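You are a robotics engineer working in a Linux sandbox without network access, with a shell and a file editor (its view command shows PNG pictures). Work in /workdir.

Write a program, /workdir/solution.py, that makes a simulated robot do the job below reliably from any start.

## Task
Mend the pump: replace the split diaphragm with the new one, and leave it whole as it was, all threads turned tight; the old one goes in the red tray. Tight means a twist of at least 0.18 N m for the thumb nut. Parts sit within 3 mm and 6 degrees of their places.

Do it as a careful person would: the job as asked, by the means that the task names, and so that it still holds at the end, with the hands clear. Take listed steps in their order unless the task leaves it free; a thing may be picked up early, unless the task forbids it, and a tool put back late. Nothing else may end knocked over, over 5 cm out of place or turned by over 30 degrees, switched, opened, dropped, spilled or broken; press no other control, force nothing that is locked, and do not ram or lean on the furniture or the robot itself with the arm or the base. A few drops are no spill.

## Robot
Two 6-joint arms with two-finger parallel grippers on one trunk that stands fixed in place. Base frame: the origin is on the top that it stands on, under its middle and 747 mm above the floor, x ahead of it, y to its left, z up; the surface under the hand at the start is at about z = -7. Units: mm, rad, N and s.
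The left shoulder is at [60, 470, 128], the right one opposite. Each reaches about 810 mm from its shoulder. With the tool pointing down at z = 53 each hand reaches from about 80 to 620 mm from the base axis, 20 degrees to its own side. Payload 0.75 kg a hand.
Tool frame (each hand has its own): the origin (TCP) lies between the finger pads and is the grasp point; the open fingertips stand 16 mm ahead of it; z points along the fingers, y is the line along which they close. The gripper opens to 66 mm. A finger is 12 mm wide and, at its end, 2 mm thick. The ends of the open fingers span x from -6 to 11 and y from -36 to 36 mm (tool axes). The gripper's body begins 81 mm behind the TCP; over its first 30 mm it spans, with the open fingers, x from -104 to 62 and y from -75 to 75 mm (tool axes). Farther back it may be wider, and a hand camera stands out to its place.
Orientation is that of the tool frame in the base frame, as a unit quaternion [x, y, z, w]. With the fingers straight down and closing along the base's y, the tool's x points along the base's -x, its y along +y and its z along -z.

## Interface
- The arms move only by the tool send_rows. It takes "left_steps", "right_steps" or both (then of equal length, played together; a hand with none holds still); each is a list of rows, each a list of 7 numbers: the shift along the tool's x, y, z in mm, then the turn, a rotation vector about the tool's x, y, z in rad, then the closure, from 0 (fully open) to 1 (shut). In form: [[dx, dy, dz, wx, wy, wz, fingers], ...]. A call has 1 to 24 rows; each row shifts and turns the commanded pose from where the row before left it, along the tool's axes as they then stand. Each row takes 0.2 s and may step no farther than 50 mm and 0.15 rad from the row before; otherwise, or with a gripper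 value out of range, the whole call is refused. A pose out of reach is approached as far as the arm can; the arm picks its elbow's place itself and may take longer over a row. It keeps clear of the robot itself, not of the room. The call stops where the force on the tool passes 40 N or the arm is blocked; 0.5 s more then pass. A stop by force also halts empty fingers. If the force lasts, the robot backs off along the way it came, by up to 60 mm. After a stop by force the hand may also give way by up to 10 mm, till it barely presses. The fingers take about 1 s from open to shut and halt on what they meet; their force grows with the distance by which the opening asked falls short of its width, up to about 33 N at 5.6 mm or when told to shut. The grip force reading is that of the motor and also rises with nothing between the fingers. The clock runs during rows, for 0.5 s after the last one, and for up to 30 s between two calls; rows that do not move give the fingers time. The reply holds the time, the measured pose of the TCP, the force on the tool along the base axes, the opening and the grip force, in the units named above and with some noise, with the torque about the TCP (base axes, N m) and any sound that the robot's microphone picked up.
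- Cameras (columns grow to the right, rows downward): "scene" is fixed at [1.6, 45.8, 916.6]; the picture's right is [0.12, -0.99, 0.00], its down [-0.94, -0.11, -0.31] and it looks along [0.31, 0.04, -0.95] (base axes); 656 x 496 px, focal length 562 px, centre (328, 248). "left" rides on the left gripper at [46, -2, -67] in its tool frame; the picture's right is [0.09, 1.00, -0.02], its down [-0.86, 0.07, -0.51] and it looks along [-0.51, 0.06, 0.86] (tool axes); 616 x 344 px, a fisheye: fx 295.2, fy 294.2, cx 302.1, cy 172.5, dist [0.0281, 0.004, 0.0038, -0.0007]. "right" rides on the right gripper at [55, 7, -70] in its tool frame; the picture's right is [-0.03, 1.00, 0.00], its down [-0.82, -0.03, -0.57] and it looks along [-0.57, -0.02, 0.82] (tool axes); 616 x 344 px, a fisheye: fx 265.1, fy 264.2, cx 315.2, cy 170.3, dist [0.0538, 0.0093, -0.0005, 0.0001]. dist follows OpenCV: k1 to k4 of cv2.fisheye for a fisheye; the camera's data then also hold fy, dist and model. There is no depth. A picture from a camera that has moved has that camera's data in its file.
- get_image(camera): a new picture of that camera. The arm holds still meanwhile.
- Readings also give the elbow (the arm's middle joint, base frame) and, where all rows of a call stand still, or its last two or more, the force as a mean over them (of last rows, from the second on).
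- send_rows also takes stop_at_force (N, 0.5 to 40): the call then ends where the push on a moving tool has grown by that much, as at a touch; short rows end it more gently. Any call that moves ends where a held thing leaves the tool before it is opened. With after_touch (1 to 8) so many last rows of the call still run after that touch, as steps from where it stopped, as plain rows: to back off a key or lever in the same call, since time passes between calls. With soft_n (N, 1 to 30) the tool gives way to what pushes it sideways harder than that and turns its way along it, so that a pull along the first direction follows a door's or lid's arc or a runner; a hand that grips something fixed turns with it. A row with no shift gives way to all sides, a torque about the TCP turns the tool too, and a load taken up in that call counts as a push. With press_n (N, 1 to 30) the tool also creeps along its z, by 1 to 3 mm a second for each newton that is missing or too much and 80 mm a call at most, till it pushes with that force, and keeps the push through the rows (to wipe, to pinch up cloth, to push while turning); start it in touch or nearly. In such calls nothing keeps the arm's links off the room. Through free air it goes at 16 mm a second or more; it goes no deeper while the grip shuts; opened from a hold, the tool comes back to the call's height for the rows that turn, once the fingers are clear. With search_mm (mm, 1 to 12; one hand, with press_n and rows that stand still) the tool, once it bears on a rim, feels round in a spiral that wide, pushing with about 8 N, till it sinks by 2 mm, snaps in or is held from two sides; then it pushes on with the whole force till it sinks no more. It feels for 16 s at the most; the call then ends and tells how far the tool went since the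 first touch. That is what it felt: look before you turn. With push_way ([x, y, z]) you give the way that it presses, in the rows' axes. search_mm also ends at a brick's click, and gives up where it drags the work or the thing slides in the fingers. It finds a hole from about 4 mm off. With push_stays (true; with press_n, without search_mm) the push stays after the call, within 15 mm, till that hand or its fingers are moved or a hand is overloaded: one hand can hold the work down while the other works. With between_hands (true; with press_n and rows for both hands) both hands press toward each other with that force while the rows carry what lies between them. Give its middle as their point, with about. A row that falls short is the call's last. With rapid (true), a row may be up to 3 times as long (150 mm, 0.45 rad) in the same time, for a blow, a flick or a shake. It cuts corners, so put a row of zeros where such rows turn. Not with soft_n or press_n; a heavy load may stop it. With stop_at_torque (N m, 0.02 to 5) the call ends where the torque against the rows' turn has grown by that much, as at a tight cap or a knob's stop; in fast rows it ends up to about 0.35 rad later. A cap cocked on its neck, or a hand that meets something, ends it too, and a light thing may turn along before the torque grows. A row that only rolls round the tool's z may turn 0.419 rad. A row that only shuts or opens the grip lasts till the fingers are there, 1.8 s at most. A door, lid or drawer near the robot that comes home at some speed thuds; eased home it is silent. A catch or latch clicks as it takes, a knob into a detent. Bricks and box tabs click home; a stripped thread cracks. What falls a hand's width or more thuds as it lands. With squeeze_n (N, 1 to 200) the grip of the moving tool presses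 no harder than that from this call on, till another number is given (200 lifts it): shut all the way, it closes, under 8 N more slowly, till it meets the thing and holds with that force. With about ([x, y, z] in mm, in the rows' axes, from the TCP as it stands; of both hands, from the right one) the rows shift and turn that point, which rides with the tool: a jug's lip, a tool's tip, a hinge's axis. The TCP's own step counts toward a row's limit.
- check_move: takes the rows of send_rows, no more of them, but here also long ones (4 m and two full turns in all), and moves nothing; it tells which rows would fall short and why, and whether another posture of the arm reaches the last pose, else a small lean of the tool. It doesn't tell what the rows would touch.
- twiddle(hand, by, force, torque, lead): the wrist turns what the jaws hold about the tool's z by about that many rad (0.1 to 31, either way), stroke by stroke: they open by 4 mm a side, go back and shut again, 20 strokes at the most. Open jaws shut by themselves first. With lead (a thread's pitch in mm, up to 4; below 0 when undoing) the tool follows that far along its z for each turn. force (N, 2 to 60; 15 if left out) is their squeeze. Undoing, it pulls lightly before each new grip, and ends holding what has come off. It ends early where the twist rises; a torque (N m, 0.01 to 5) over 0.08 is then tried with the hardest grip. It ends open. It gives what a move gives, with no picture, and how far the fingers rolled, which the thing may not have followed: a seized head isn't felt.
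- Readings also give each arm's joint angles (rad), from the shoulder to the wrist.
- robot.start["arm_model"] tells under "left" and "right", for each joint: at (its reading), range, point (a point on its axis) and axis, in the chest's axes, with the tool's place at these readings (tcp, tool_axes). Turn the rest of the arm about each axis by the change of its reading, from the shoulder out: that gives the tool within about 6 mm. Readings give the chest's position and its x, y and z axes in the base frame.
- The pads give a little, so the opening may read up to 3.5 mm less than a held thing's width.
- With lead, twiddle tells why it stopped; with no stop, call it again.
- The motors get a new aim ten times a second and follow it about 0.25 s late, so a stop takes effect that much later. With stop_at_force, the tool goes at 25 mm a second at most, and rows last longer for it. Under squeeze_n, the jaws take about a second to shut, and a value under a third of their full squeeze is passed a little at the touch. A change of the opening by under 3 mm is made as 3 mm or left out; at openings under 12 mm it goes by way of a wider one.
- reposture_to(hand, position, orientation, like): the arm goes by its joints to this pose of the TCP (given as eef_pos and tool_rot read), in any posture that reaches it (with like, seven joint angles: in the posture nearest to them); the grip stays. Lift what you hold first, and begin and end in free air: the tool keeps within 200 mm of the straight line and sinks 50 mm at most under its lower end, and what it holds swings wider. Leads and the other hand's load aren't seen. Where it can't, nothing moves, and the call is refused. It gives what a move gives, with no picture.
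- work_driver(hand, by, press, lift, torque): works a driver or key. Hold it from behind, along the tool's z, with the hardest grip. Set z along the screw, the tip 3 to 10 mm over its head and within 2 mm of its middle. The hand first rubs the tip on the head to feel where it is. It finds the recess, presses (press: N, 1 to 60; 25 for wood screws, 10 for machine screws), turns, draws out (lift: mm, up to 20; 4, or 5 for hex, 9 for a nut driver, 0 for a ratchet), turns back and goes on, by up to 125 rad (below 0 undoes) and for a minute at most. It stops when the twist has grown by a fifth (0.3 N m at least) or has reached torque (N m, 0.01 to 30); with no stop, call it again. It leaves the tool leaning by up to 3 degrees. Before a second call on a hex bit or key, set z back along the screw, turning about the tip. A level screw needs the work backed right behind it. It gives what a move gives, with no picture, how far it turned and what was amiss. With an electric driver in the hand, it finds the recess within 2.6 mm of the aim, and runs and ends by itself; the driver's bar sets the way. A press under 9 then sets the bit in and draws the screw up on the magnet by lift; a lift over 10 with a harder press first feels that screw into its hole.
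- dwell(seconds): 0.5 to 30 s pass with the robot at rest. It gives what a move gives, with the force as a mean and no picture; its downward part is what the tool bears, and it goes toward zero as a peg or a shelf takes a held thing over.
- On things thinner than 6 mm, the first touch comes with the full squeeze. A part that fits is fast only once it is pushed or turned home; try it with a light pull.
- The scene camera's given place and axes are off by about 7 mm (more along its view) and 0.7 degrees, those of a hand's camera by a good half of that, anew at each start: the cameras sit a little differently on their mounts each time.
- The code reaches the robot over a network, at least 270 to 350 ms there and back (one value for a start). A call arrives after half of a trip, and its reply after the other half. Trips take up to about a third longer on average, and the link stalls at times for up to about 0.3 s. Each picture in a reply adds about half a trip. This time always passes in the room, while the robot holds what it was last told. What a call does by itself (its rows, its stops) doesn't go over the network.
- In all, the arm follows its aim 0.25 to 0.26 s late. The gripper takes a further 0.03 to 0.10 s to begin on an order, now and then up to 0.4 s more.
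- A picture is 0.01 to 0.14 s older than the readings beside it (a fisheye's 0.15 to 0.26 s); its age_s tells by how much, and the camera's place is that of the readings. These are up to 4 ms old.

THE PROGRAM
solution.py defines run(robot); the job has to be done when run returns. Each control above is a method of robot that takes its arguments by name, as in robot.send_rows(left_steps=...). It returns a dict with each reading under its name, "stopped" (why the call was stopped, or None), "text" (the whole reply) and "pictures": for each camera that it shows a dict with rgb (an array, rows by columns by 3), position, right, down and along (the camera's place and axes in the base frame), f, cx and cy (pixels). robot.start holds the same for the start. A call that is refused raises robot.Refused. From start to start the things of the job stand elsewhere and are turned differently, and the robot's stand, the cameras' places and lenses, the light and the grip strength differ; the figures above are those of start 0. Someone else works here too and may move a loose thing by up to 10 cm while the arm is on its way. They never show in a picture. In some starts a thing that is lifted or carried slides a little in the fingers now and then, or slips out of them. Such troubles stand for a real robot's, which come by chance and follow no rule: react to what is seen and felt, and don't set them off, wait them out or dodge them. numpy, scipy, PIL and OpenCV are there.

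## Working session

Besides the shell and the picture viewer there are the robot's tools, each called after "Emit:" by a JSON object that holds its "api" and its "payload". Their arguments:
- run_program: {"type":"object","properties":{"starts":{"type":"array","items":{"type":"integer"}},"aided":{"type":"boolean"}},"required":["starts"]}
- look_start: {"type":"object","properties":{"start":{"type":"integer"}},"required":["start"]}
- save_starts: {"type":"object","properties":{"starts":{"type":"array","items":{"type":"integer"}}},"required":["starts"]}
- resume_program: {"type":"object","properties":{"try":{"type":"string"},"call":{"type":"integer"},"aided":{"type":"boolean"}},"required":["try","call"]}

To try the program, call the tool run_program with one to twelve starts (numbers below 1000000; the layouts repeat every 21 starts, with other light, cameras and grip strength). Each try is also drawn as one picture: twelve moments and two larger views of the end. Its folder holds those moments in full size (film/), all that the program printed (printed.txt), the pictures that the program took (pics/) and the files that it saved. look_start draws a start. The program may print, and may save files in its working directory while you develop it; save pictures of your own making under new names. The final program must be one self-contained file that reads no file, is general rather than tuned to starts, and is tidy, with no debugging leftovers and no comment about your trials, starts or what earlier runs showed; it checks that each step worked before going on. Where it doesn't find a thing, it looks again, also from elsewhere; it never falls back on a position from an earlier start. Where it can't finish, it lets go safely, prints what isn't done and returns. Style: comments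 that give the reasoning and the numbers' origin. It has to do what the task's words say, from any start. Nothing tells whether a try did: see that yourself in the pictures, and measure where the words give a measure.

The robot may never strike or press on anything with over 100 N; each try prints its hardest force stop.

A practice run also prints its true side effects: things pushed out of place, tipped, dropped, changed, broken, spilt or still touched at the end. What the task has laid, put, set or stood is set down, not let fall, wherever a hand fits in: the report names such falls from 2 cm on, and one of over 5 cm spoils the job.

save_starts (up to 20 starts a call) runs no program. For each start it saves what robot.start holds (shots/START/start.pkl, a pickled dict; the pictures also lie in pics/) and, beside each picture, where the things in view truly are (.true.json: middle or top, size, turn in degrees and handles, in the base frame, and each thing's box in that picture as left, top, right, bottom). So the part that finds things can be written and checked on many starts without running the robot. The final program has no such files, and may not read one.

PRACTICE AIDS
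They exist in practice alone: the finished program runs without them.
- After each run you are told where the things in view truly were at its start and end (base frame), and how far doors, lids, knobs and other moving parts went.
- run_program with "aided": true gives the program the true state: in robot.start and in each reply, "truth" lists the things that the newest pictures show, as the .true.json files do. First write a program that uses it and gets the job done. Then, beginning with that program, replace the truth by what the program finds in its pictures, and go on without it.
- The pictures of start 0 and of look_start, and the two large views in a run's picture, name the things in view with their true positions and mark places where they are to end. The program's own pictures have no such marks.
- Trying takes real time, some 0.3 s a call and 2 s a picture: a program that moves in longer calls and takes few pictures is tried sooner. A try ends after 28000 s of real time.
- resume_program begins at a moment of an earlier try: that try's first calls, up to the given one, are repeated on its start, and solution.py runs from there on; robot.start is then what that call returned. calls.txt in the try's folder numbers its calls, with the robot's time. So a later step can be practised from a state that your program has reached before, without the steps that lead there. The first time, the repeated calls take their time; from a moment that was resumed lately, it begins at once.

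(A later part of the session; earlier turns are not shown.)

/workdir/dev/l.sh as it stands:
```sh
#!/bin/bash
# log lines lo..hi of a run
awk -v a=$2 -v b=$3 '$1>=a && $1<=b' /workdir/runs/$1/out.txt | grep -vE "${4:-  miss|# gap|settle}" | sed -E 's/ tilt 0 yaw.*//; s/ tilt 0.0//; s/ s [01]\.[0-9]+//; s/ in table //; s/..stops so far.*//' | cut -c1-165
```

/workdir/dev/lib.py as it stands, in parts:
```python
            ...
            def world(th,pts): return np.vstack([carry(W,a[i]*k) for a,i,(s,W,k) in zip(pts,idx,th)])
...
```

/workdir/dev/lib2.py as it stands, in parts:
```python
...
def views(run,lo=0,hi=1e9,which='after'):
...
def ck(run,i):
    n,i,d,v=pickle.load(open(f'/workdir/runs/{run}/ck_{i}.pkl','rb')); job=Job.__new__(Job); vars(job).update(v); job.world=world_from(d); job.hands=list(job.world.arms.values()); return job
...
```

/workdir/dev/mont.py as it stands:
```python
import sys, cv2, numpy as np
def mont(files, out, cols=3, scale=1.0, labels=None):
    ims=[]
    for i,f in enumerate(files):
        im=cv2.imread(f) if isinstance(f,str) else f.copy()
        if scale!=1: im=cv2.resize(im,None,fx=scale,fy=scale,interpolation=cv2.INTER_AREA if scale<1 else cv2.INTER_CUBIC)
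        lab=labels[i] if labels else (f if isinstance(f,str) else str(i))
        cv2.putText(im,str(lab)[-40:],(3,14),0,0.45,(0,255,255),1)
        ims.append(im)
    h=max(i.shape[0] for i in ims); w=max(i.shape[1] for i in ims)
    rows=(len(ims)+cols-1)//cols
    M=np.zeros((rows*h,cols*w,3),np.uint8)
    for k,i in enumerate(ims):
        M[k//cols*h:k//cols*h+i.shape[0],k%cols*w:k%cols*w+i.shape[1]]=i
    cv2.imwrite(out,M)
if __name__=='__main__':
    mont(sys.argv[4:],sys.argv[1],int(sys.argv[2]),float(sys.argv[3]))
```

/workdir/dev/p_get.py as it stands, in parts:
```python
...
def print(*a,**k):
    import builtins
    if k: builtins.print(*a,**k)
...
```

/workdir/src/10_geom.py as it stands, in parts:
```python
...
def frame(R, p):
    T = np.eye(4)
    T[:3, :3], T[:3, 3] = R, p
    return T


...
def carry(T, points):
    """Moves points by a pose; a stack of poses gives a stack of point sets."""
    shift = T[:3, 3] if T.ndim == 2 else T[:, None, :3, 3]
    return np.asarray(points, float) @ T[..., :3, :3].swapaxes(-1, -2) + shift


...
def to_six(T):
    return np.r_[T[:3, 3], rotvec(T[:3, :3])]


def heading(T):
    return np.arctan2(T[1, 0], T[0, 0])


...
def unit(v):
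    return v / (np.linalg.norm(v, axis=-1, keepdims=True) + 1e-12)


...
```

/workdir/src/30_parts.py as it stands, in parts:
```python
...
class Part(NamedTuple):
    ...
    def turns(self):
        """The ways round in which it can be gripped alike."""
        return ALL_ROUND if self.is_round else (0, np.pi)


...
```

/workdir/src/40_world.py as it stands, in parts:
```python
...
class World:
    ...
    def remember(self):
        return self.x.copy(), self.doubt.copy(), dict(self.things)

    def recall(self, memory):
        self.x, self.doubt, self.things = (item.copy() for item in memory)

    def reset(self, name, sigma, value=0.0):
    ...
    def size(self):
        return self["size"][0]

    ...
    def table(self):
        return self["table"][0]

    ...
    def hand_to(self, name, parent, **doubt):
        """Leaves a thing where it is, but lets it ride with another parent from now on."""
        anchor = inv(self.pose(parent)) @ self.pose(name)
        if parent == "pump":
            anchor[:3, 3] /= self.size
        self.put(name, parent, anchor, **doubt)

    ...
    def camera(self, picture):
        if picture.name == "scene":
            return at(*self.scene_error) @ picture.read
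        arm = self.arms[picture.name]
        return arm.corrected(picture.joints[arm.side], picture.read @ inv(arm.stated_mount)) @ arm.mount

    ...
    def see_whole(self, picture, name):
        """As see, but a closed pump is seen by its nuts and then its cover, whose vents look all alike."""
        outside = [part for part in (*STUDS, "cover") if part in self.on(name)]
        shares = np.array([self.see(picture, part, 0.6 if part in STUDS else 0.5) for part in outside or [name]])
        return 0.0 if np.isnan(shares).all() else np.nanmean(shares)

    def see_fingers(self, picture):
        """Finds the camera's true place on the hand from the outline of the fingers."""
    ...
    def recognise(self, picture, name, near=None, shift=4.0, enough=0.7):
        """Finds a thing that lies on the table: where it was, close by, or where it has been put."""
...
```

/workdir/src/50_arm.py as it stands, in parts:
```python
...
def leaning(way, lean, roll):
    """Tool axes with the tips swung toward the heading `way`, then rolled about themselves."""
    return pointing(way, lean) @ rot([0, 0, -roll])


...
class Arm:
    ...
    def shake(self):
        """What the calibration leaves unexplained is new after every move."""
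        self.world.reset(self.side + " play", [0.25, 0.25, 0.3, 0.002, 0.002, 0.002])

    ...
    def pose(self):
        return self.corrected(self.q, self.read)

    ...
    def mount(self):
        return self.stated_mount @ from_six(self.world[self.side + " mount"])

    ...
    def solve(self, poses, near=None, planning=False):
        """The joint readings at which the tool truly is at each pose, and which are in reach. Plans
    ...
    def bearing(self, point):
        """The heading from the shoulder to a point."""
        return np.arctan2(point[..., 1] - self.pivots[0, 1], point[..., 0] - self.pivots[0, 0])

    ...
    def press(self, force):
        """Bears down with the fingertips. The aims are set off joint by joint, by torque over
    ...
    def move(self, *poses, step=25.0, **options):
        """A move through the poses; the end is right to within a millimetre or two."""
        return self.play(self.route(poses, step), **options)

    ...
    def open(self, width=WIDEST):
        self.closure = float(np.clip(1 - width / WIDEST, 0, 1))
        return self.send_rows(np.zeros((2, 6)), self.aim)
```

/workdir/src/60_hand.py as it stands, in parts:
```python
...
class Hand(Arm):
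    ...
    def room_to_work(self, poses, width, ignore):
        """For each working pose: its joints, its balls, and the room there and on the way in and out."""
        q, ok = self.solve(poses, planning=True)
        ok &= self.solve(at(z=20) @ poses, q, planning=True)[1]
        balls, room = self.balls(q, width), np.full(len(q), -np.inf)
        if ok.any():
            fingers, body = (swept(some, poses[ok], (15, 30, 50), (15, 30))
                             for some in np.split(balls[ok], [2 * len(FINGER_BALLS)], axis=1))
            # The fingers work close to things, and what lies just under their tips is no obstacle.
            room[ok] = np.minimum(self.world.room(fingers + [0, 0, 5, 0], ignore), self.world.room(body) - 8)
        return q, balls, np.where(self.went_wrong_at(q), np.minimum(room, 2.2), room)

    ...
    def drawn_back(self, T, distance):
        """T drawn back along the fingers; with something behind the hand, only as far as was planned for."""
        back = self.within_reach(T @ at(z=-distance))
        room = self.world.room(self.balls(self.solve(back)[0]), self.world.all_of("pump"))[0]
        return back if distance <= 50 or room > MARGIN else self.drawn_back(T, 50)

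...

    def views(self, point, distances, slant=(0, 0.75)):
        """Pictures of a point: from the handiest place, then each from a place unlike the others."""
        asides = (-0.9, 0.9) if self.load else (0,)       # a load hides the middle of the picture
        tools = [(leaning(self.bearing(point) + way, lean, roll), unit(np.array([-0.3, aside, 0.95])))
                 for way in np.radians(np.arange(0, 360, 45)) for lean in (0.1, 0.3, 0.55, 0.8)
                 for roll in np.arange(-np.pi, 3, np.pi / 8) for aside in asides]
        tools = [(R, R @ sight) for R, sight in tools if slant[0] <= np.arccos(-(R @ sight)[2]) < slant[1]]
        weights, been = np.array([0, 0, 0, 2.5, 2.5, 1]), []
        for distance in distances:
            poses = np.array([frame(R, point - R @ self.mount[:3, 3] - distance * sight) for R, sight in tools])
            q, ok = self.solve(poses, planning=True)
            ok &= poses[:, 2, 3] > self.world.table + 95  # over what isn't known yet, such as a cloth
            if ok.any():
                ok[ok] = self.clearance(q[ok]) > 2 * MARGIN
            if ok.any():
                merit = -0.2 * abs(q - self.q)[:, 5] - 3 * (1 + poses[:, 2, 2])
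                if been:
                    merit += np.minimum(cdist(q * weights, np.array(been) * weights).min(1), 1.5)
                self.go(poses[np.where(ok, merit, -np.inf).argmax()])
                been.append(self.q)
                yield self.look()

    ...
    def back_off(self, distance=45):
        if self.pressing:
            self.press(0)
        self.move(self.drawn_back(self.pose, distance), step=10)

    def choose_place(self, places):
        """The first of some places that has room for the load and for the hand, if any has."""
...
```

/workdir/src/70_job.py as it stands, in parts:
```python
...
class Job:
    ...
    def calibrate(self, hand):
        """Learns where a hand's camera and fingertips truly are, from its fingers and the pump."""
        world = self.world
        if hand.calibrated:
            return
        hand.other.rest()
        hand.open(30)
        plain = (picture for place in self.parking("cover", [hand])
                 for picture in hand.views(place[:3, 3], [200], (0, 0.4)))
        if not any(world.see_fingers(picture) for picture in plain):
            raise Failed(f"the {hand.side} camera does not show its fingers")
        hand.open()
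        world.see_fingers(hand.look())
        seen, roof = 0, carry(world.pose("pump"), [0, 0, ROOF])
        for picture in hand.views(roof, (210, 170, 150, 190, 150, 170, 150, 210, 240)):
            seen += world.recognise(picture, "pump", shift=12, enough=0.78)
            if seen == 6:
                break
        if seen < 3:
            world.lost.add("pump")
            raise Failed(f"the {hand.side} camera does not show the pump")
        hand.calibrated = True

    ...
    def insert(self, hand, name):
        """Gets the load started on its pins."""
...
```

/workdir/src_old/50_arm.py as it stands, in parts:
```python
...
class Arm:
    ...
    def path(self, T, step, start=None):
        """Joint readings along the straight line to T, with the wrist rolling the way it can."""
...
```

```bash
cd /workdir && cat > /tmp/a.py <<'E'
exec(open('/workdir/dev/lib2.py').read())
np.set_printoptions(precision=3,suppress=True,linewidth=200)
V=views('067_start712',0,26)
for n,p in V.items():
    if p.name=='left': print(n,p.w['left joints'],p.w['left mount'],p.w.size.round(3),p.w.table.round(1))
for i in (2,5,10,13,14,16):
    w=ck('067_start712',i).world; print('ck',i,w['left joints'],w['left mount'],w.size.round(3),w.table.round(1))
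s=np.sqrt(w.doubt.diagonal()); print(s[w.where['left joints']],s[w.where['left mount']])
for r in ('067_start711','067_start713','067_start709'):
    w=ck(r,16).world; print(r,w['left joints'],w['left mount'],w.size.round(3),w.table.round(1))
E
python3 /tmp/a.py; grep -n "def survey" -A40 src/70_job.py | sed -n 11,42p | grep -v DEV;  python3 dev/mont.py view/a.jpg 3 0.5 runs/067_start712/ov/00{06,10,14,16,18,20,22,24}.jpg
```

```text
6 [ 0.011  0.003 -0.005 -0.093 -0.034 -0.148  1.266 -5.476  0.211] [-3.626  0.442  1.542  0.001 -0.     0.002] 0.991 -5.5
10 [ 0.013  0.008 -0.002 -0.099 -0.043 -0.155  1.12  -5.642 -1.902] [-3.339  3.352 -6.719 -0.    -0.    -0.001] 0.985 -0.7
12 [ 0.013  0.008 -0.002 -0.099 -0.043 -0.156  1.128 -5.675 -1.897] [-3.369  3.289 -6.62  -0.001  0.    -0.001] 0.985 -0.7
14 [ 0.017 -0.001 -0.002 -0.111 -0.025 -0.178  1.402 -7.603 -1.807] [-3.308  3.316 -6.614 -0.001 -0.    -0.001] 1.004 -0.9
16 [ 0.028  0.002  0.007 -0.117 -0.038 -0.145  2.223 -6.583 -0.829] [-3.24   2.886 -6.614 -0.006 -0.001 -0.001] 1.001 -3.1
18 [ 0.03   0.004  0.006 -0.118 -0.037 -0.143  2.329 -6.352 -0.343] [-2.894  2.894 -6.591 -0.006 -0.005 -0.001] 1.006 -4.2
20 [ 0.036 -0.002  0.022 -0.115 -0.039 -0.116  4.652 -7.354  0.118] [-3.268  2.581 -6.419 -0.009 -0.001 -0.001] 0.999 -5.3
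22 [ 0.041 -0.001  0.011 -0.112 -0.03  -0.103  5.589 -6.359 -0.679] [-3.28   2.752 -6.396 -0.006 -0.001 -0.001] 1.0 -3.5
24 [ 0.038 -0.002  0.008 -0.109 -0.025 -0.1    5.594 -6.457 -0.933] [-3.319  2.799 -6.381 -0.006 -0.    -0.001] 1.002 -2.9
ck 2 [  0.004  -0.      0.005  -0.109  -0.025  -0.089   0.217 -11.334  -0.39 ] [-3.149  2.791 -6.454 -0.006 -0.002 -0.001] 1.003 -2.2
ck 5 [  0.012   0.001   0.003  -0.108  -0.024  -0.08    1.877 -10.059  -0.316] [-3.32   2.84  -6.383 -0.005 -0.001 -0.002] 1.003 -2.2
ck 10 [ 0.016  0.004  0.001 -0.107 -0.025 -0.07   2.533 -9.493 -0.241] [-3.371  2.97  -6.534 -0.004 -0.    -0.002] 1.004 -2.6
ck 13 [ 0.018  0.002  0.001 -0.107 -0.024 -0.064  2.674 -9.333 -0.783] [-3.345  3.179 -6.883 -0.003 -0.001 -0.002] 1.005 -2.4
ck 14 [ 0.022  0.002 -0.002 -0.107 -0.021 -0.047  3.306 -8.297 -1.35 ] [-3.287  3.18  -6.893 -0.003 -0.001 -0.002] 1.006 -2.0
ck 16 [ 0.024  0.003 -0.002 -0.107 -0.021 -0.044  3.503 -7.983 -1.157] [-3.317  3.119 -6.897 -0.004 -0.001 -0.003] 1.006 -2.1
[0.002 0.001 0.001 0.    0.001 0.002 0.745 0.559 2.588] [0.125 0.084 0.156 0.    0.001 0.001]
067_start711 [ 0.004 -0.003 -0.007 -0.     0.025 -0.008 -1.47  -1.7   -0.18 ] [ 0.477  2.005 -5.429 -0.006  0.007 -0.006] 1.066 -4.9
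067_start713 [-0.004  0.004 -0.006  0.016 -0.005  0.04   0.423  3.308 -0.023] [-1.934  1.751 -3.467 -0.003  0.002  0.003] 1.004 -5.1
067_start709 [ 0.028  0.001  0.001 -0.001 -0.02   0.021 -1.326  9.367  0.956] [-2.735 -0.466  2.282 -0.007 -0.001 -0.004] 1.028 -6.9
148-        world.lay("leaflet", Plan(world, picture).leaflet(), 6)       # first, for it shows pumps too
149-        first_seen = self.spot(picture, "pump")
150-        self.map_out(picture)
151-        world.add("wall", WALL, "table", Plan(world, picture).far_edge(), scaled=False)
152-        self.find("pump", shift=15, enough=0.78)
153-        self.calibrate(self.fitter("pump"))
154-        if first_seen is not None and np.linalg.norm((world.pose("pump") - first_seen)[:2, 3]) < 40:
155-            world.scene_error += (world.pose("pump") - first_seen)[:2, 3]
156-        world.lay("leaflet", Plan(world, picture, ["leaflet"]).leaflet(), 6)
157-        self.map_out(picture)
158-
159-    def map_out(self, picture):
160-        for name in ("tray", "new diaphragm"):
161-            self.spot(picture, name)
162-        cluttered, seen = Plan(self.world, picture).cluttered()
163-        self.bare = seen & ~cluttered
164-
165-    def free_places(self, name, need, cost, yaws):
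166-        """Poses for a thing with `need` mm of bare table round its middle line, the cheapest first."""
167-        world = self.world
168-        own = world.all_of(name) if name in world.on("table") else []
169-        points = np.pad(SPOTS.reshape(-1, 2), ((0, 0), (0, 1)), constant_values=world.table + 8)
170-
171-        def distance(names):
172-            return world.distance(points, names).reshape(SPOTS.shape[:2])
173-
174-        def cramped(free):
175-            free = free[::COARSE, ::COARSE] | (distance(own) < 15)
176-            return excess(need, COARSE * CELL * cv2.distanceTransform(free.astype(np.uint8), cv2.DIST_L2, 3))
177-
178-        cost = (cost + 50 * excess(need, distance(set(world.on("table")) - set(own)))
```

View /workdir/view/a.jpg

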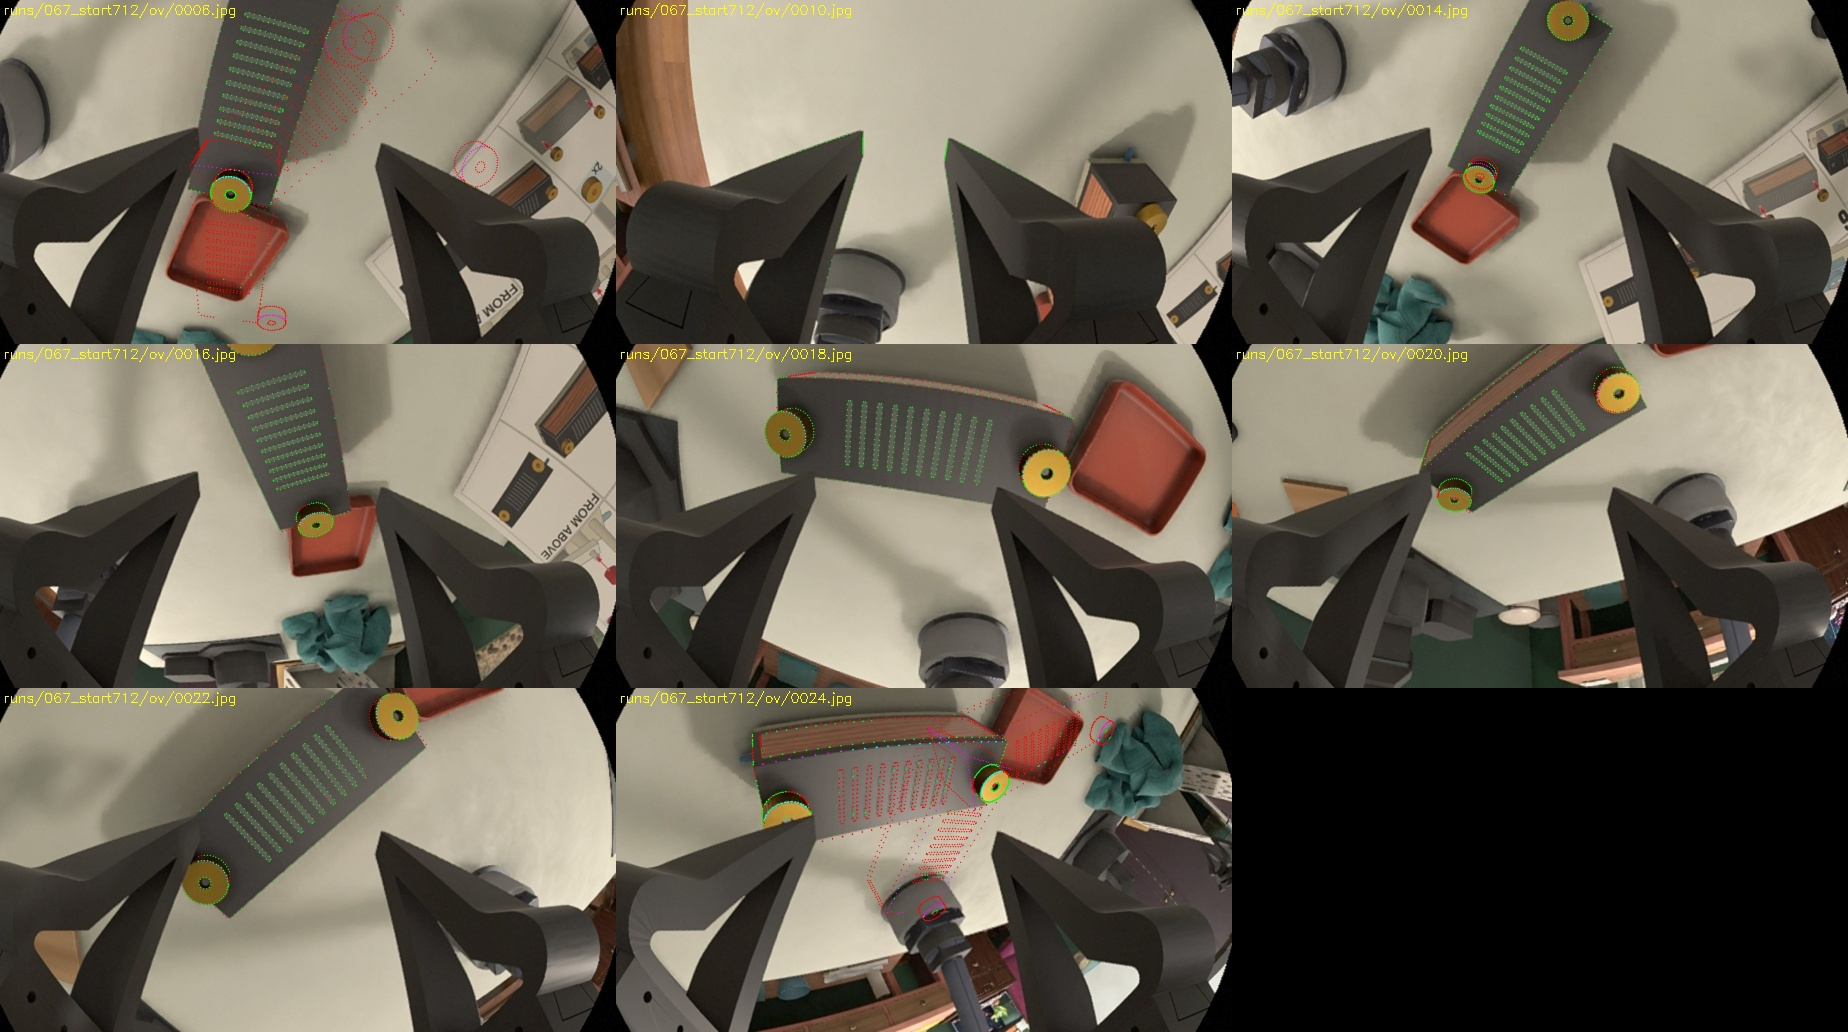

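```bash
cd /workdir && cat > dev/recal.py <<'E'
exec(open('/workdir/dev/lib2.py').read())
import re
np.set_printoptions(precision=3,suppress=True,linewidth=200)
SIG=[0.012, 0.012, 0.012, 0.04, 0.04, 0.045, 5, 5, 4]
def one(run):
    txt=open(f'/workdir/runs/{run}/out.txt').read()
    st={int(m[2]):int(m[1]) for m in re.finditer(r'(\d+) ## STEP (\d+)',txt)}
    if 14 not in st: return
    fing=[int(m[1]) for m in re.finditer(r'(\d+) +see fingers',txt) if int(m[1])<=st[1]][-1]
    V=[p for n,p in views(run,fing+1,st[1],'before').items() if p.name!='scene']; side=V[0].name
    probe=min(int(m[1]) for m in re.finditer(r'(\d+) # probe',txt) if int(m[1])>st[13])
    ns={int(m[1]) for m in re.finditer(r'(\d+) +see pump 0\.[6-9]',txt) if st[13]<int(m[1])<probe}
    T=[p for n,p in views(run,st[13],probe,'after').items() if n in ns and p.name==side]
    w=V[0].w; mem=w.remember(); hand=w.arms[side]; out=[]
    def test(w):
        P=[]
        for p in T:
            v=p.w; m=v.remember()
            for k in (side+' joints',side+' mount','size','table'): v.reset(k,np.zeros(len(w[k])),w[k])
            v.lay('pump',v.pose('pump'),4); v.arms[side].shake()
            if v.see(p,'pump')>0.55: P.append(carry(v.pose('pump'),[[-68,0,0],[68,0,0]])[:,:2])
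            v.recall(m)
        P=np.array(P); return np.linalg.norm(P-P.mean(0),axis=2).max().round(1) if len(P) else np.nan
    for it in range(3):
        ok=0
        for p in V:
            hand.shake(); ok+=w.recognise(p,'pump',shift=12,enough=0.78)
        j=w[side+' joints'].copy(); out.append(f'{ok}/{len(V)} {j[[0,3,4,5]]} {test(w)}')
        w.recall(mem); w.reset(side+' joints',SIG,np.r_[0,0,0,j[3:6],0,0,0])
    return run+' '+side[0]+' '+' | '.join(out)
if __name__=='__main__':
    from multiprocessing import Pool
    runs=[os.path.basename(d) for r in sys.argv[1:] for d in sorted(glob.glob(f'/workdir/runs/{r}*'))]
    with Pool(4) as P:
        for s in P.imap(one,runs): print(s,flush=True)
E
nproc; time OMP_NUM_THREADS=1 python3 dev/recal.py 067 066 2>&1 | cut -c1-200
```

```text
2
067_start693 l 6/6 [0.001 0.021 0.012 0.014] 1.0 | 6/6 [-0.     0.021  0.011  0.014] 1.1 | 6/6 [-0.     0.021  0.011  0.014] 1.1
067_start704 l 6/6 [-0.001 -0.062 -0.008  0.028] 1.8 | 6/6 [ 0.001 -0.062 -0.008  0.032] 2.0 | 6/6 [ 0.001 -0.062 -0.008  0.033] 2.0
067_start705 l 6/6 [-0.005 -0.031  0.012 -0.051] 0.8 | 6/6 [-0.003 -0.031  0.012 -0.054] 0.9 | 6/6 [-0.003 -0.031  0.012 -0.054] 0.9
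067_start706 l 6/6 [-0.003 -0.001 -0.038 -0.064] 0.4 | 6/6 [-0.003 -0.001 -0.038 -0.062] 0.4 | 6/6 [-0.003 -0.001 -0.038 -0.062] 0.4
067_start707 l 6/6 [ 0.007  0.125  0.028 -0.013] 1.3 | 6/6 [-0.018  0.126  0.029 -0.014] 1.2 | 6/6 [-0.018  0.126  0.029 -0.014] 1.2
067_start708 l 6/6 [-0.002 -0.069 -0.049  0.045] 1.1 | 6/6 [ 0.002 -0.069 -0.049  0.046] 0.9 | 6/6 [ 0.002 -0.069 -0.049  0.046] 0.9
067_start709 l 6/6 [ 0.047  0.001 -0.019 -0.008] 4.2 | 6/6 [ 0.042 -0.003 -0.017 -0.029] 6.1 | 6/6 [ 0.042 -0.003 -0.016 -0.031] 6.4
067_start710 l 6/6 [-0.002  0.031 -0.023 -0.011] 1.4 | 6/6 [-0.001  0.031 -0.023 -0.011] 1.4 | 6/6 [-0.001  0.031 -0.023 -0.011] 1.4
067_start711 l 6/6 [ 0.006  0.     0.024 -0.011] 3.3 | 6/6 [ 0.005  0.     0.024 -0.009] 0.5 | 6/6 [ 0.005  0.     0.024 -0.009] 0.5
067_start712 l 6/6 [ 0.038 -0.109 -0.025 -0.1  ] 10.5 | 6/6 [ 0.043 -0.107 -0.022 -0.059] 5.3 | 6/6 [ 0.043 -0.107 -0.022 -0.059] 5.3
067_start713 l 6/6 [-0.008  0.015 -0.006  0.043] 0.5 | 6/6 [-0.005  0.014 -0.006  0.043] 0.4 | 6/6 [-0.005  0.014 -0.006  0.043] 0.4
067_start719 l 6/6 [ 0.005 -0.004 -0.003  0.074] 1.0 | 6/6 [ 0.008 -0.005 -0.003  0.076] 0.9 | 6/6 [ 0.008 -0.005 -0.003  0.076] 0.9
066_start659 l 6/6 [ 0.009 -0.047 -0.012 -0.001] 1.0 | 6/6 [ 0.007 -0.048 -0.013  0.001] 1.0 | 6/6 [ 0.007 -0.048 -0.013  0.001] 1.0
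066_start693 l 6/6 [0.002 0.02  0.014 0.018] 0.7 | 6/6 [0.001 0.02  0.013 0.015] 0.5 | 6/6 [0.001 0.02  0.013 0.015] 0.5
066_start694 l 6/6 [-0.007  0.032 -0.009  0.011] 0.4 | 6/6 [-0.006  0.032 -0.008  0.012] 0.4 | 6/6 [-0.005  0.032 -0.008  0.011] 0.4
066_start695 l 6/6 [ 0.006 -0.015 -0.037  0.023] 1.2 | 6/6 [ 0.014 -0.015 -0.037  0.021] 1.1 | 6/6 [ 0.014 -0.015 -0.037  0.02 ] 1.1
066_start696 l 6/6 [-0.006 -0.024 -0.005 -0.009] 0.8 | 6/6 [-0.004 -0.025 -0.005 -0.011] 0.8 | 6/6 [-0.004 -0.025 -0.005 -0.011] 0.8
066_start697 l 6/6 [ 0.004  0.094 -0.009  0.031] 1.2 | 6/6 [-0.01   0.095 -0.009  0.033] 0.9 | 6/6 [-0.009  0.095 -0.009  0.033] 0.9
066_start698 l 6/6 [ 0.004 -0.004  0.001  0.077] 0.9 | 6/6 [ 0.01  -0.005  0.001  0.077] 1.1 | 6/6 [ 0.01  -0.005  0.001  0.077] 1.1
066_start699 l 6/6 [ 0.002 -0.034 -0.008  0.01 ] 1.6 | 6/6 [ 0.001 -0.033 -0.008  0.01 ] 1.6 | 6/6 [ 0.001 -0.033 -0.008  0.01 ] 1.6
066_start700 l 6/6 [ 0.003 -0.031  0.027  0.037] 1.5 | 6/6 [ 0.004 -0.031  0.028  0.035] 1.6 | 6/6 [ 0.004 -0.031  0.028  0.034] 1.6
066_start701 l 6/6 [ 0.005 -0.046 -0.014 -0.   ] 0.6 | 6/6 [ 0.004 -0.046 -0.014 -0.001] 0.7 | 6/6 [ 0.004 -0.046 -0.014 -0.001] 0.7
066_start702 l 6/6 [-0.005  0.03   0.01  -0.042] 0.6 | 6/6 [-0.006  0.031  0.01  -0.043] 0.5 | 6/6 [-0.006  0.031  0.01  -0.043] 0.5
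066_start703 l 6/6 [-0.003  0.009  0.004 -0.013] 0.8 | 6/6 [-0.002  0.009  0.003 -0.011] 0.8 | 6/6 [-0.002  0.009  0.003 -0.011] 0.8
real	0m54.808s
user	1m38.492s
sys	0m4.692s
```

```bash
cd /workdir && cat > dev/bundle.py <<'E'
exec(open('/workdir/dev/lib2.py').read())
import re
from scipy.optimize import least_squares
np.set_printoptions(precision=3,suppress=True,linewidth=200)
run=sys.argv[1]; groups=eval(sys.argv[2]); side='left'
obs=[]
for g,ns in enumerate(groups):
    V=views(run,min(ns),max(ns),'after')
    for n in ns:
        p=V[n]; w=p.w
        for k in (side+' joints',side+' mount','size','table'): w.reset(k,np.zeros(len(w[k])),w[k].copy())
        w.x[w.where['size']]=float(sys.argv[3])
        for _ in range(2):
            w.hand_to('pump','table',shift=3,lift=3,tilt=0.02,turn=0.02); s=w.see_whole(p,'pump')
        arm=w.arms[side]
        obs.append((g,n,p,inv(w.camera(p))@w.pose('pump'),s,w.pose('pump')))
w=obs[0][2].w; arm=w.arms[side]
P0=[next(o[5] for o in obs if o[0]==g) for g in range(len(groups))]
SIG=np.array([0.012, 0.012, 0.012, 0.06, 0.06, 0.06, 5, 5, 4,4,4,5,.005,.005,.005])
def res(x,show=False):
    w.x[w.where[side+' joints']]=x[:9]; w.x[w.where[side+' mount']]=x[9:15]; w.x[w.where[side+' play']]=0
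    out=[x[:15]/SIG]
    for g,n,p,T,s,_ in obs:
        a=x[16+3*g:19+3*g]; P=at(*P0[g][:2,3]+a[:2],x[15],heading(P0[g])+a[2])@at(z=50)
        e=to_six(inv(P)@w.camera(p)@T@at(z=50)); out.append(e/[.4,.4,.6,.008,.008,.003])
        if show: print(n,round(s,2),e[:3].round(1),e[3:],p.joints[side].round(2))
    return np.concatenate(out)
r=least_squares(res,np.zeros(16+3*len(groups)),loss='soft_l1',x_scale='jac'); print(r.x[:16]); res(r.x,True)
E
python3 dev/bundle.py 067_start712 "[(6,14,16,18,20,22,24),(697,699,701,703,715),(855,857,859,861,873)]" 1.005; bash dev/l.sh 067_start709 0 30 | grep -E "see cover|STEP" | cut -c1-100
```

```text
[ 0.     0.002  0.003 -0.107 -0.027 -0.022 -0.     0.    -0.    -3.295  2.868 -5.481 -0.001 -0.003 -0.001 -3.438]
6 0.94 [0.  0.2 0.3] [0.007 0.003 0.001] [ 1.11  0.21  1.57 -0.01  1.48  0.02]
14 0.96 [-0.1 -0.2  0.3] [-0.007  0.006 -0.   ] [1.   0.04 1.66 0.2  1.49 0.05]
16 0.98 [0.1 0.  0.8] [-0.011  0.008 -0.001] [ 1.07 -0.15  2.05  0.11  0.97 -0.62]
18 0.9 [ 0.  -0.2  0.2] [-0.007 -0.008  0.   ] [ 1.13  0.17  1.68  0.05  1.4  -1.74]
20 0.95 [-0.1  0.1  0.3] [ 0.005 -0.007  0.001] [ 0.92  0.35  1.34  0.3   1.72 -2.75]
22 0.96 [0.1 0.  0.3] [-0.005 -0.008  0.001] [ 1.07 -0.13  2.09  0.11  0.91 -2.63]
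24 0.8 [-0.3  0.   0.5] [-0.001  0.011 -0.004] [ 0.7  -0.13  2.12  0.72  1.01 -2.52]
697 0.88 [-0.1 -0.2 -0.1] [-0.001  0.004 -0.   ] [ 0.98  0.05  1.89  0.18  1.3  -0.02]
699 0.92 [0.2 0.7 0.2] [-0.023  0.004 -0.004] [ 1.12 -0.08  2.05  0.02  1.14 -1.39]
701 0.84 [-0.1  0.  -0.3] [-0.016 -0.014  0.002] [ 1.2   0.25  1.62  0.    1.31 -1.4 ]
703 0.86 [ 1.   0.  -0.7] [-0.01   0.021  0.   ] [ 1.08  0.33  1.5   0.18  1.41 -0.01]
715 0.75 [-0.6 -0.2 -0.5] [ 0.003 -0.003  0.   ] [ 0.77 -0.21  2.23  0.15  1.2   0.91]
855 0.75 [ 0.2  0.2 -0.3] [-0.012  0.004  0.002] [1.01 0.05 1.87 0.1  1.34 0.82]
857 0.89 [-0.2  0.  -0.6] [-0.004 -0.001  0.002] [ 0.93 -0.05  2.01  0.21  1.21  2.28]
859 0.84 [ 0.2  0.1 -0.3] [-0.011 -0.009 -0.004] [1.04 0.22 1.65 0.21 1.3  2.3 ]
861 0.7 [ 0.2 -0.4  0.3] [ 0.003 -0.011 -0.004] [1.1  0.35 1.47 0.11 1.45 0.83]
873 0.73 [-0.6 -0.1 -0.8] [ 0.002 -0.005  0.002] [ 0.78 -0.21  2.24  0.16  1.2   0.91]
0 ## STEP 0 find the things t 0 cpu 0
6    see cover 0.78 |u| 3.9 at [246.4  66.8   9.7] yaw -105.6 in pump [ 0.  0. 12.] 
14    see cover 0.96 |u| 4.1 at [244.6  64.2  -0.3] yaw -100.8 in pump [ 0.  0. 12.] 
16    see cover 0.89 |u| 4.8 at [246.6  63.8   2.5] yaw -98.4 in pump [ 0.  0. 12.] 
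18    see cover 0.82 |u| 3.7 at [246.   64.1   6.7] yaw -98.1 in pump [ 0.  0. 12.] 
18    see cover 0.81 |u| 0.9 at [244.8  65.1   2.2] yaw -99.4 in pump [ 0.  0. 12.] 
20    see cover 1.00 |u| 0.8 at [245.   64.8   0.9] yaw -99.5 in pump [ 0.  0. 12.] 
22    see cover 1.00 |u| 1.7 at [244.1  63.    3.1] yaw -99.5 in pump [ 0.  0. 12.] 
24    see cover 0.98 |u| 1.5 at [243.7  62.9   3.2] yaw -99.4 in pump [ 0.  0. 12.] 
24 ## STEP 1 get both hands to the pump t 51.0 cpu 13
```

```bash
cd /workdir && python3 - <<'E'
s=open('dev/recal.py').read()
a=s.index("    V=[p for n,p in views(run,fing+1"); b=s.index("    probe=")
s=s[:a]+"""    F={int(m[1]) for m in re.finditer(r'(\\d+) +see fingers',txt)}
    V=[p for n,p in views(run,1,st[1],'before').items() if p.name!='scene']; side=V[-1].name; V=[p for p in V if p.name==side]
"""+s[b:]
a=s.index("    for it in range(3):"); b=s.index("    return run+")
s=s[:a]+"""    PL=np.array([0.25, 0.25, 0.3, 0.002, 0.002, 0.002]); widths=[p.w.arms[side].width for p in V]
    for ks in KS:
        w.recall(mem)
        for i,k in enumerate(ks):
            ok=[]
            for p,wd in zip(V,widths):
                hand.width=wd
                if i and p.n<=fing: continue
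                w.reset(side+' play',PL*k)
                if p.n in F: w.see_fingers(p)
                else: ok.append(w.recognise(p,'pump',shift=12 if p.n>fing else 15,enough=0.78))
        j=w[side+' joints'].copy(); out.append(f'{sum(ok)}/{len(ok)} {j[[0,3,4,5]]} {test(w)}')
"""+s[b:]
s=s.replace("def one(run):","KS=eval(os.environ.get('KS','[(1,),(4,1),(8,1)]'))\ndef one(run):").replace("Pool(4)","Pool(2)")
open('dev/recal.py','w').write(s)
E
time OMP_NUM_THREADS=1 python3 dev/recal.py 067 066 2>&1 | cut -c1-200
```

```text
067_start693 l 7/7 [0.001 0.021 0.012 0.014] 1.0 | 6/6 [0.    0.021 0.012 0.016] 1.2 | 6/6 [0.    0.021 0.011 0.015] 1.1
067_start704 l 7/7 [-0.001 -0.062 -0.008  0.028] 1.8 | 6/6 [-0.001 -0.062 -0.008  0.032] 2.2 | 6/6 [-0.001 -0.062 -0.008  0.031] 2.0
067_start705 l 7/7 [-0.005 -0.031  0.012 -0.051] 0.8 | 6/6 [-0.004 -0.032  0.012 -0.054] 0.9 | 6/6 [-0.003 -0.031  0.012 -0.055] 1.0
067_start706 l 7/7 [-0.003 -0.001 -0.038 -0.064] 0.4 | 6/6 [-0.001 -0.001 -0.038 -0.064] 0.3 | 6/6 [-0.001 -0.001 -0.038 -0.063] 0.3
067_start707 l 7/7 [ 0.007  0.125  0.028 -0.013] 1.3 | 6/6 [ 0.009  0.126  0.028 -0.016] 1.2 | 6/6 [-0.006  0.126  0.028 -0.018] 1.0
067_start708 l 7/7 [-0.002 -0.069 -0.049  0.045] 1.1 | 6/6 [-0.002 -0.069 -0.049  0.047] 0.9 | 6/6 [-0.001 -0.069 -0.049  0.047] 0.9
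067_start709 l 7/7 [ 0.047  0.001 -0.019 -0.008] 4.2 | 6/6 [ 0.042  0.001 -0.017 -0.021] 5.1 | 6/6 [ 0.044  0.001 -0.017 -0.029] 3.8
067_start710 l 7/7 [-0.002  0.031 -0.023 -0.011] 1.4 | 6/6 [-0.001  0.031 -0.023 -0.009] 1.6 | 6/6 [-0.001  0.031 -0.023 -0.01 ] 1.5
067_start711 l 7/7 [ 0.006  0.     0.024 -0.011] 3.3 | 6/6 [ 0.006  0.001  0.025 -0.011] 0.5 | 6/6 [ 0.006  0.001  0.025 -0.011] 0.4
067_start712 l 7/7 [ 0.038 -0.109 -0.025 -0.1  ] 10.5 | 6/6 [ 0.045 -0.108 -0.025 -0.082] 8.1 | 6/6 [ 0.04  -0.108 -0.025 -0.083] 8.3
067_start713 l 7/7 [-0.008  0.015 -0.006  0.043] 0.5 | 6/6 [-0.007  0.014 -0.006  0.043] 0.4 | 6/6 [-0.007  0.014 -0.006  0.043] 0.3
067_start719 l 7/7 [ 0.005 -0.004 -0.003  0.074] 1.0 | 6/6 [ 0.005 -0.005 -0.003  0.076] 1.0 | 6/6 [ 0.005 -0.005 -0.003  0.075] 1.0
066_start659 l 7/7 [ 0.009 -0.047 -0.012 -0.001] 1.0 | 6/6 [ 0.01  -0.048 -0.012  0.   ] 1.0 | 6/6 [ 0.011 -0.048 -0.012  0.   ] 1.0
066_start693 l 7/7 [0.002 0.02  0.014 0.018] 0.7 | 6/6 [0.    0.021 0.014 0.017] 0.7 | 6/6 [-0.     0.021  0.014  0.016] 0.5
066_start694 l 7/7 [-0.007  0.032 -0.009  0.011] 0.4 | 6/6 [-0.006  0.033 -0.009  0.016] 0.8 | 6/6 [-0.007  0.033 -0.009  0.015] 0.6
066_start695 l 7/7 [ 0.006 -0.015 -0.037  0.023] 1.2 | 6/6 [ 0.017 -0.016 -0.037  0.027] 1.3 | 6/6 [ 0.008 -0.015 -0.037  0.025] 1.2
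066_start696 l 7/7 [-0.006 -0.024 -0.005 -0.009] 0.8 | 6/6 [-0.007 -0.024 -0.005 -0.01 ] 0.8 | 6/6 [-0.007 -0.024 -0.005 -0.01 ] 0.8
066_start697 l 7/7 [ 0.004  0.094 -0.009  0.031] 1.2 | 6/6 [ 0.003  0.093 -0.01   0.03 ] 1.2 | 6/6 [-0.001  0.092 -0.01   0.026] 1.5
066_start698 l 7/7 [ 0.004 -0.004  0.001  0.077] 0.9 | 6/6 [ 0.005 -0.005  0.001  0.079] 1.1 | 6/6 [ 0.006 -0.005  0.001  0.078] 1.0
066_start699 l 7/7 [ 0.002 -0.034 -0.008  0.01 ] 1.6 | 6/6 [ 0.002 -0.035 -0.008  0.012] 1.7 | 6/6 [ 0.002 -0.035 -0.008  0.012] 1.6
066_start700 l 7/7 [ 0.003 -0.031  0.027  0.037] 1.5 | 6/6 [ 0.004 -0.031  0.028  0.035] 1.6 | 6/6 [ 0.004 -0.031  0.028  0.033] 1.5
066_start701 l 7/7 [ 0.005 -0.046 -0.014 -0.   ] 0.6 | 6/6 [ 0.007 -0.046 -0.014 -0.003] 0.9 | 6/6 [ 0.007 -0.046 -0.014 -0.004] 0.9
066_start702 l 7/11 [-0.005  0.03   0.01  -0.041] 0.6 | 6/6 [-0.003  0.03   0.01  -0.043] 0.5 | 6/6 [-0.004  0.031  0.01  -0.043] 0.5
066_start703 l 7/7 [-0.003  0.009  0.004 -0.013] 0.8 | 6/6 [-0.004  0.009  0.003 -0.011] 0.9 | 6/6 [-0.004  0.009  0.003 -0.011] 0.8
real	1m43.350s
user	3m3.766s
sys	0m3.456s
```

```bash
cd /workdir && cat dev/ed.py | head -20; python3 - <<'E'
import sys; sys.path.insert(0,'dev')
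from ed import *
s=open('src/60_hand.py').read()
a=s.index("    def views(self"); b=s.index("            q, ok = self.solve(poses, planning=True)\n            ok &= poses[:, 2, 3] > self.world.table + 95")
s=s[:a]+'''    def views(self, point, distances, slant=(0, 0.75), aside=0.0):
        """Pictures of a point: from the handiest place, then each from a place unlike the others.
        With aside, the point shows to the right and to the left by turns."""
        tools = [leaning(self.bearing(point) + way, lean, roll) for way in np.radians(np.arange(0, 360, 45))
                 for lean in (0.1, 0.3, 0.55, 0.8) for roll in np.arange(-np.pi, 3, np.pi / 8)]
        weights, been = np.array([0, 0, 0, 2.5, 2.5, 1]), []
        for distance in distances:
            sides = (-0.9, 0.9) if self.load else (aside * (-1) ** len(been),)       # a load hides the middle
            sights = unit(np.array([[-0.3, side, 0.95] for side in sides]))
            poses = np.array([frame(R, point - R @ (self.mount[:3, 3] + distance * sight)) for R in tools
                              for sight in sights if slant[0] <= np.arccos(-R[2] @ sight) < slant[1]])
'''+s[b:]
s=s.replace('''            self.press(0)
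        self.move(self.drawn_back(self.pose, distance), step=10)''','''            self.press(0)
        if self.width < EMPTY:                            # shut pads can nip what they have pressed on
            self.open(5)
        self.move(self.drawn_back(self.pose, distance), step=10)''')
open('src/60_hand.py','w').write(s)
s=open('src/70_job.py').read()
s=s.replace('''        for picture in hand.views(roof, (210, 170, 150, 190, 150, 170, 150, 210, 240)):
''','''        # Seen straight ahead of the fingers, a turn of the pump and an error in the roll would look alike.
        for picture in hand.views(roof, (210, 170, 150, 190, 150, 170, 150, 210, 240), aside=0.45):
''')
open('src/70_job.py','w').write(s)
E
grep -n "def looks_at" -A14 src/70_job.py; python3 dev/build.py "MAXFAIL=14" "STOP=2"; grep -n STOP dev/hooks.py src/*.py | head -4
```

```text
import glob
def rep(old,new,count=1):
    hits=[(f,open(f).read()) for f in sorted(glob.glob('/workdir/src/*.py'))]
    n=sum(s.count(old) for f,s in hits); assert n==count,(n,old)
    for f,s in hits:
        if old in s: open(f,'w').write(s.replace(old,new))
def between(a,b,new):
    "replace from a up to (not including) b"
    hits=[(f,open(f).read()) for f in sorted(glob.glob('/workdir/src/*.py')) if a in open(f).read()]
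    assert len(hits)==1 and hits[0][1].count(a)==1,(len(hits),a); f,s=hits[0]; i=s.index(a); j=s.index(b,i+1) if b else len(s)
    open(f,'w').write(s[:i]+new+s[j:])
50:    def looks_at(self, place, *how):
51-        hand = self.nearest(place[:3, 3])
52-        if not hand.other.load:
53-            hand.other.rest()
54-        if not hand.load and hand.closure > 0:
55-            hand.open()
56-        return hand.views(place[:3, 3] + [0, 0, 12], *how)
57-
58-    def inspect(self, name, place):
59-        """Looks at what may be a part from three sides, low enough to see its profile."""
60-        pictures = list(self.looks_at(place, (190, 190, 200), (0.55, 0.95)))
61-        return bool(pictures) and self.world.examine(pictures, name, place)
62-
63-    def is_on_pins(self, name):
64-        """Looks whether a part has stayed on its pins, or fallen back onto them."""
dev/hooks.py:4:MAXFAIL=4; STOP=None; RESUME=None
dev/hooks.py:70:        if STOP==i: raise Halt
```

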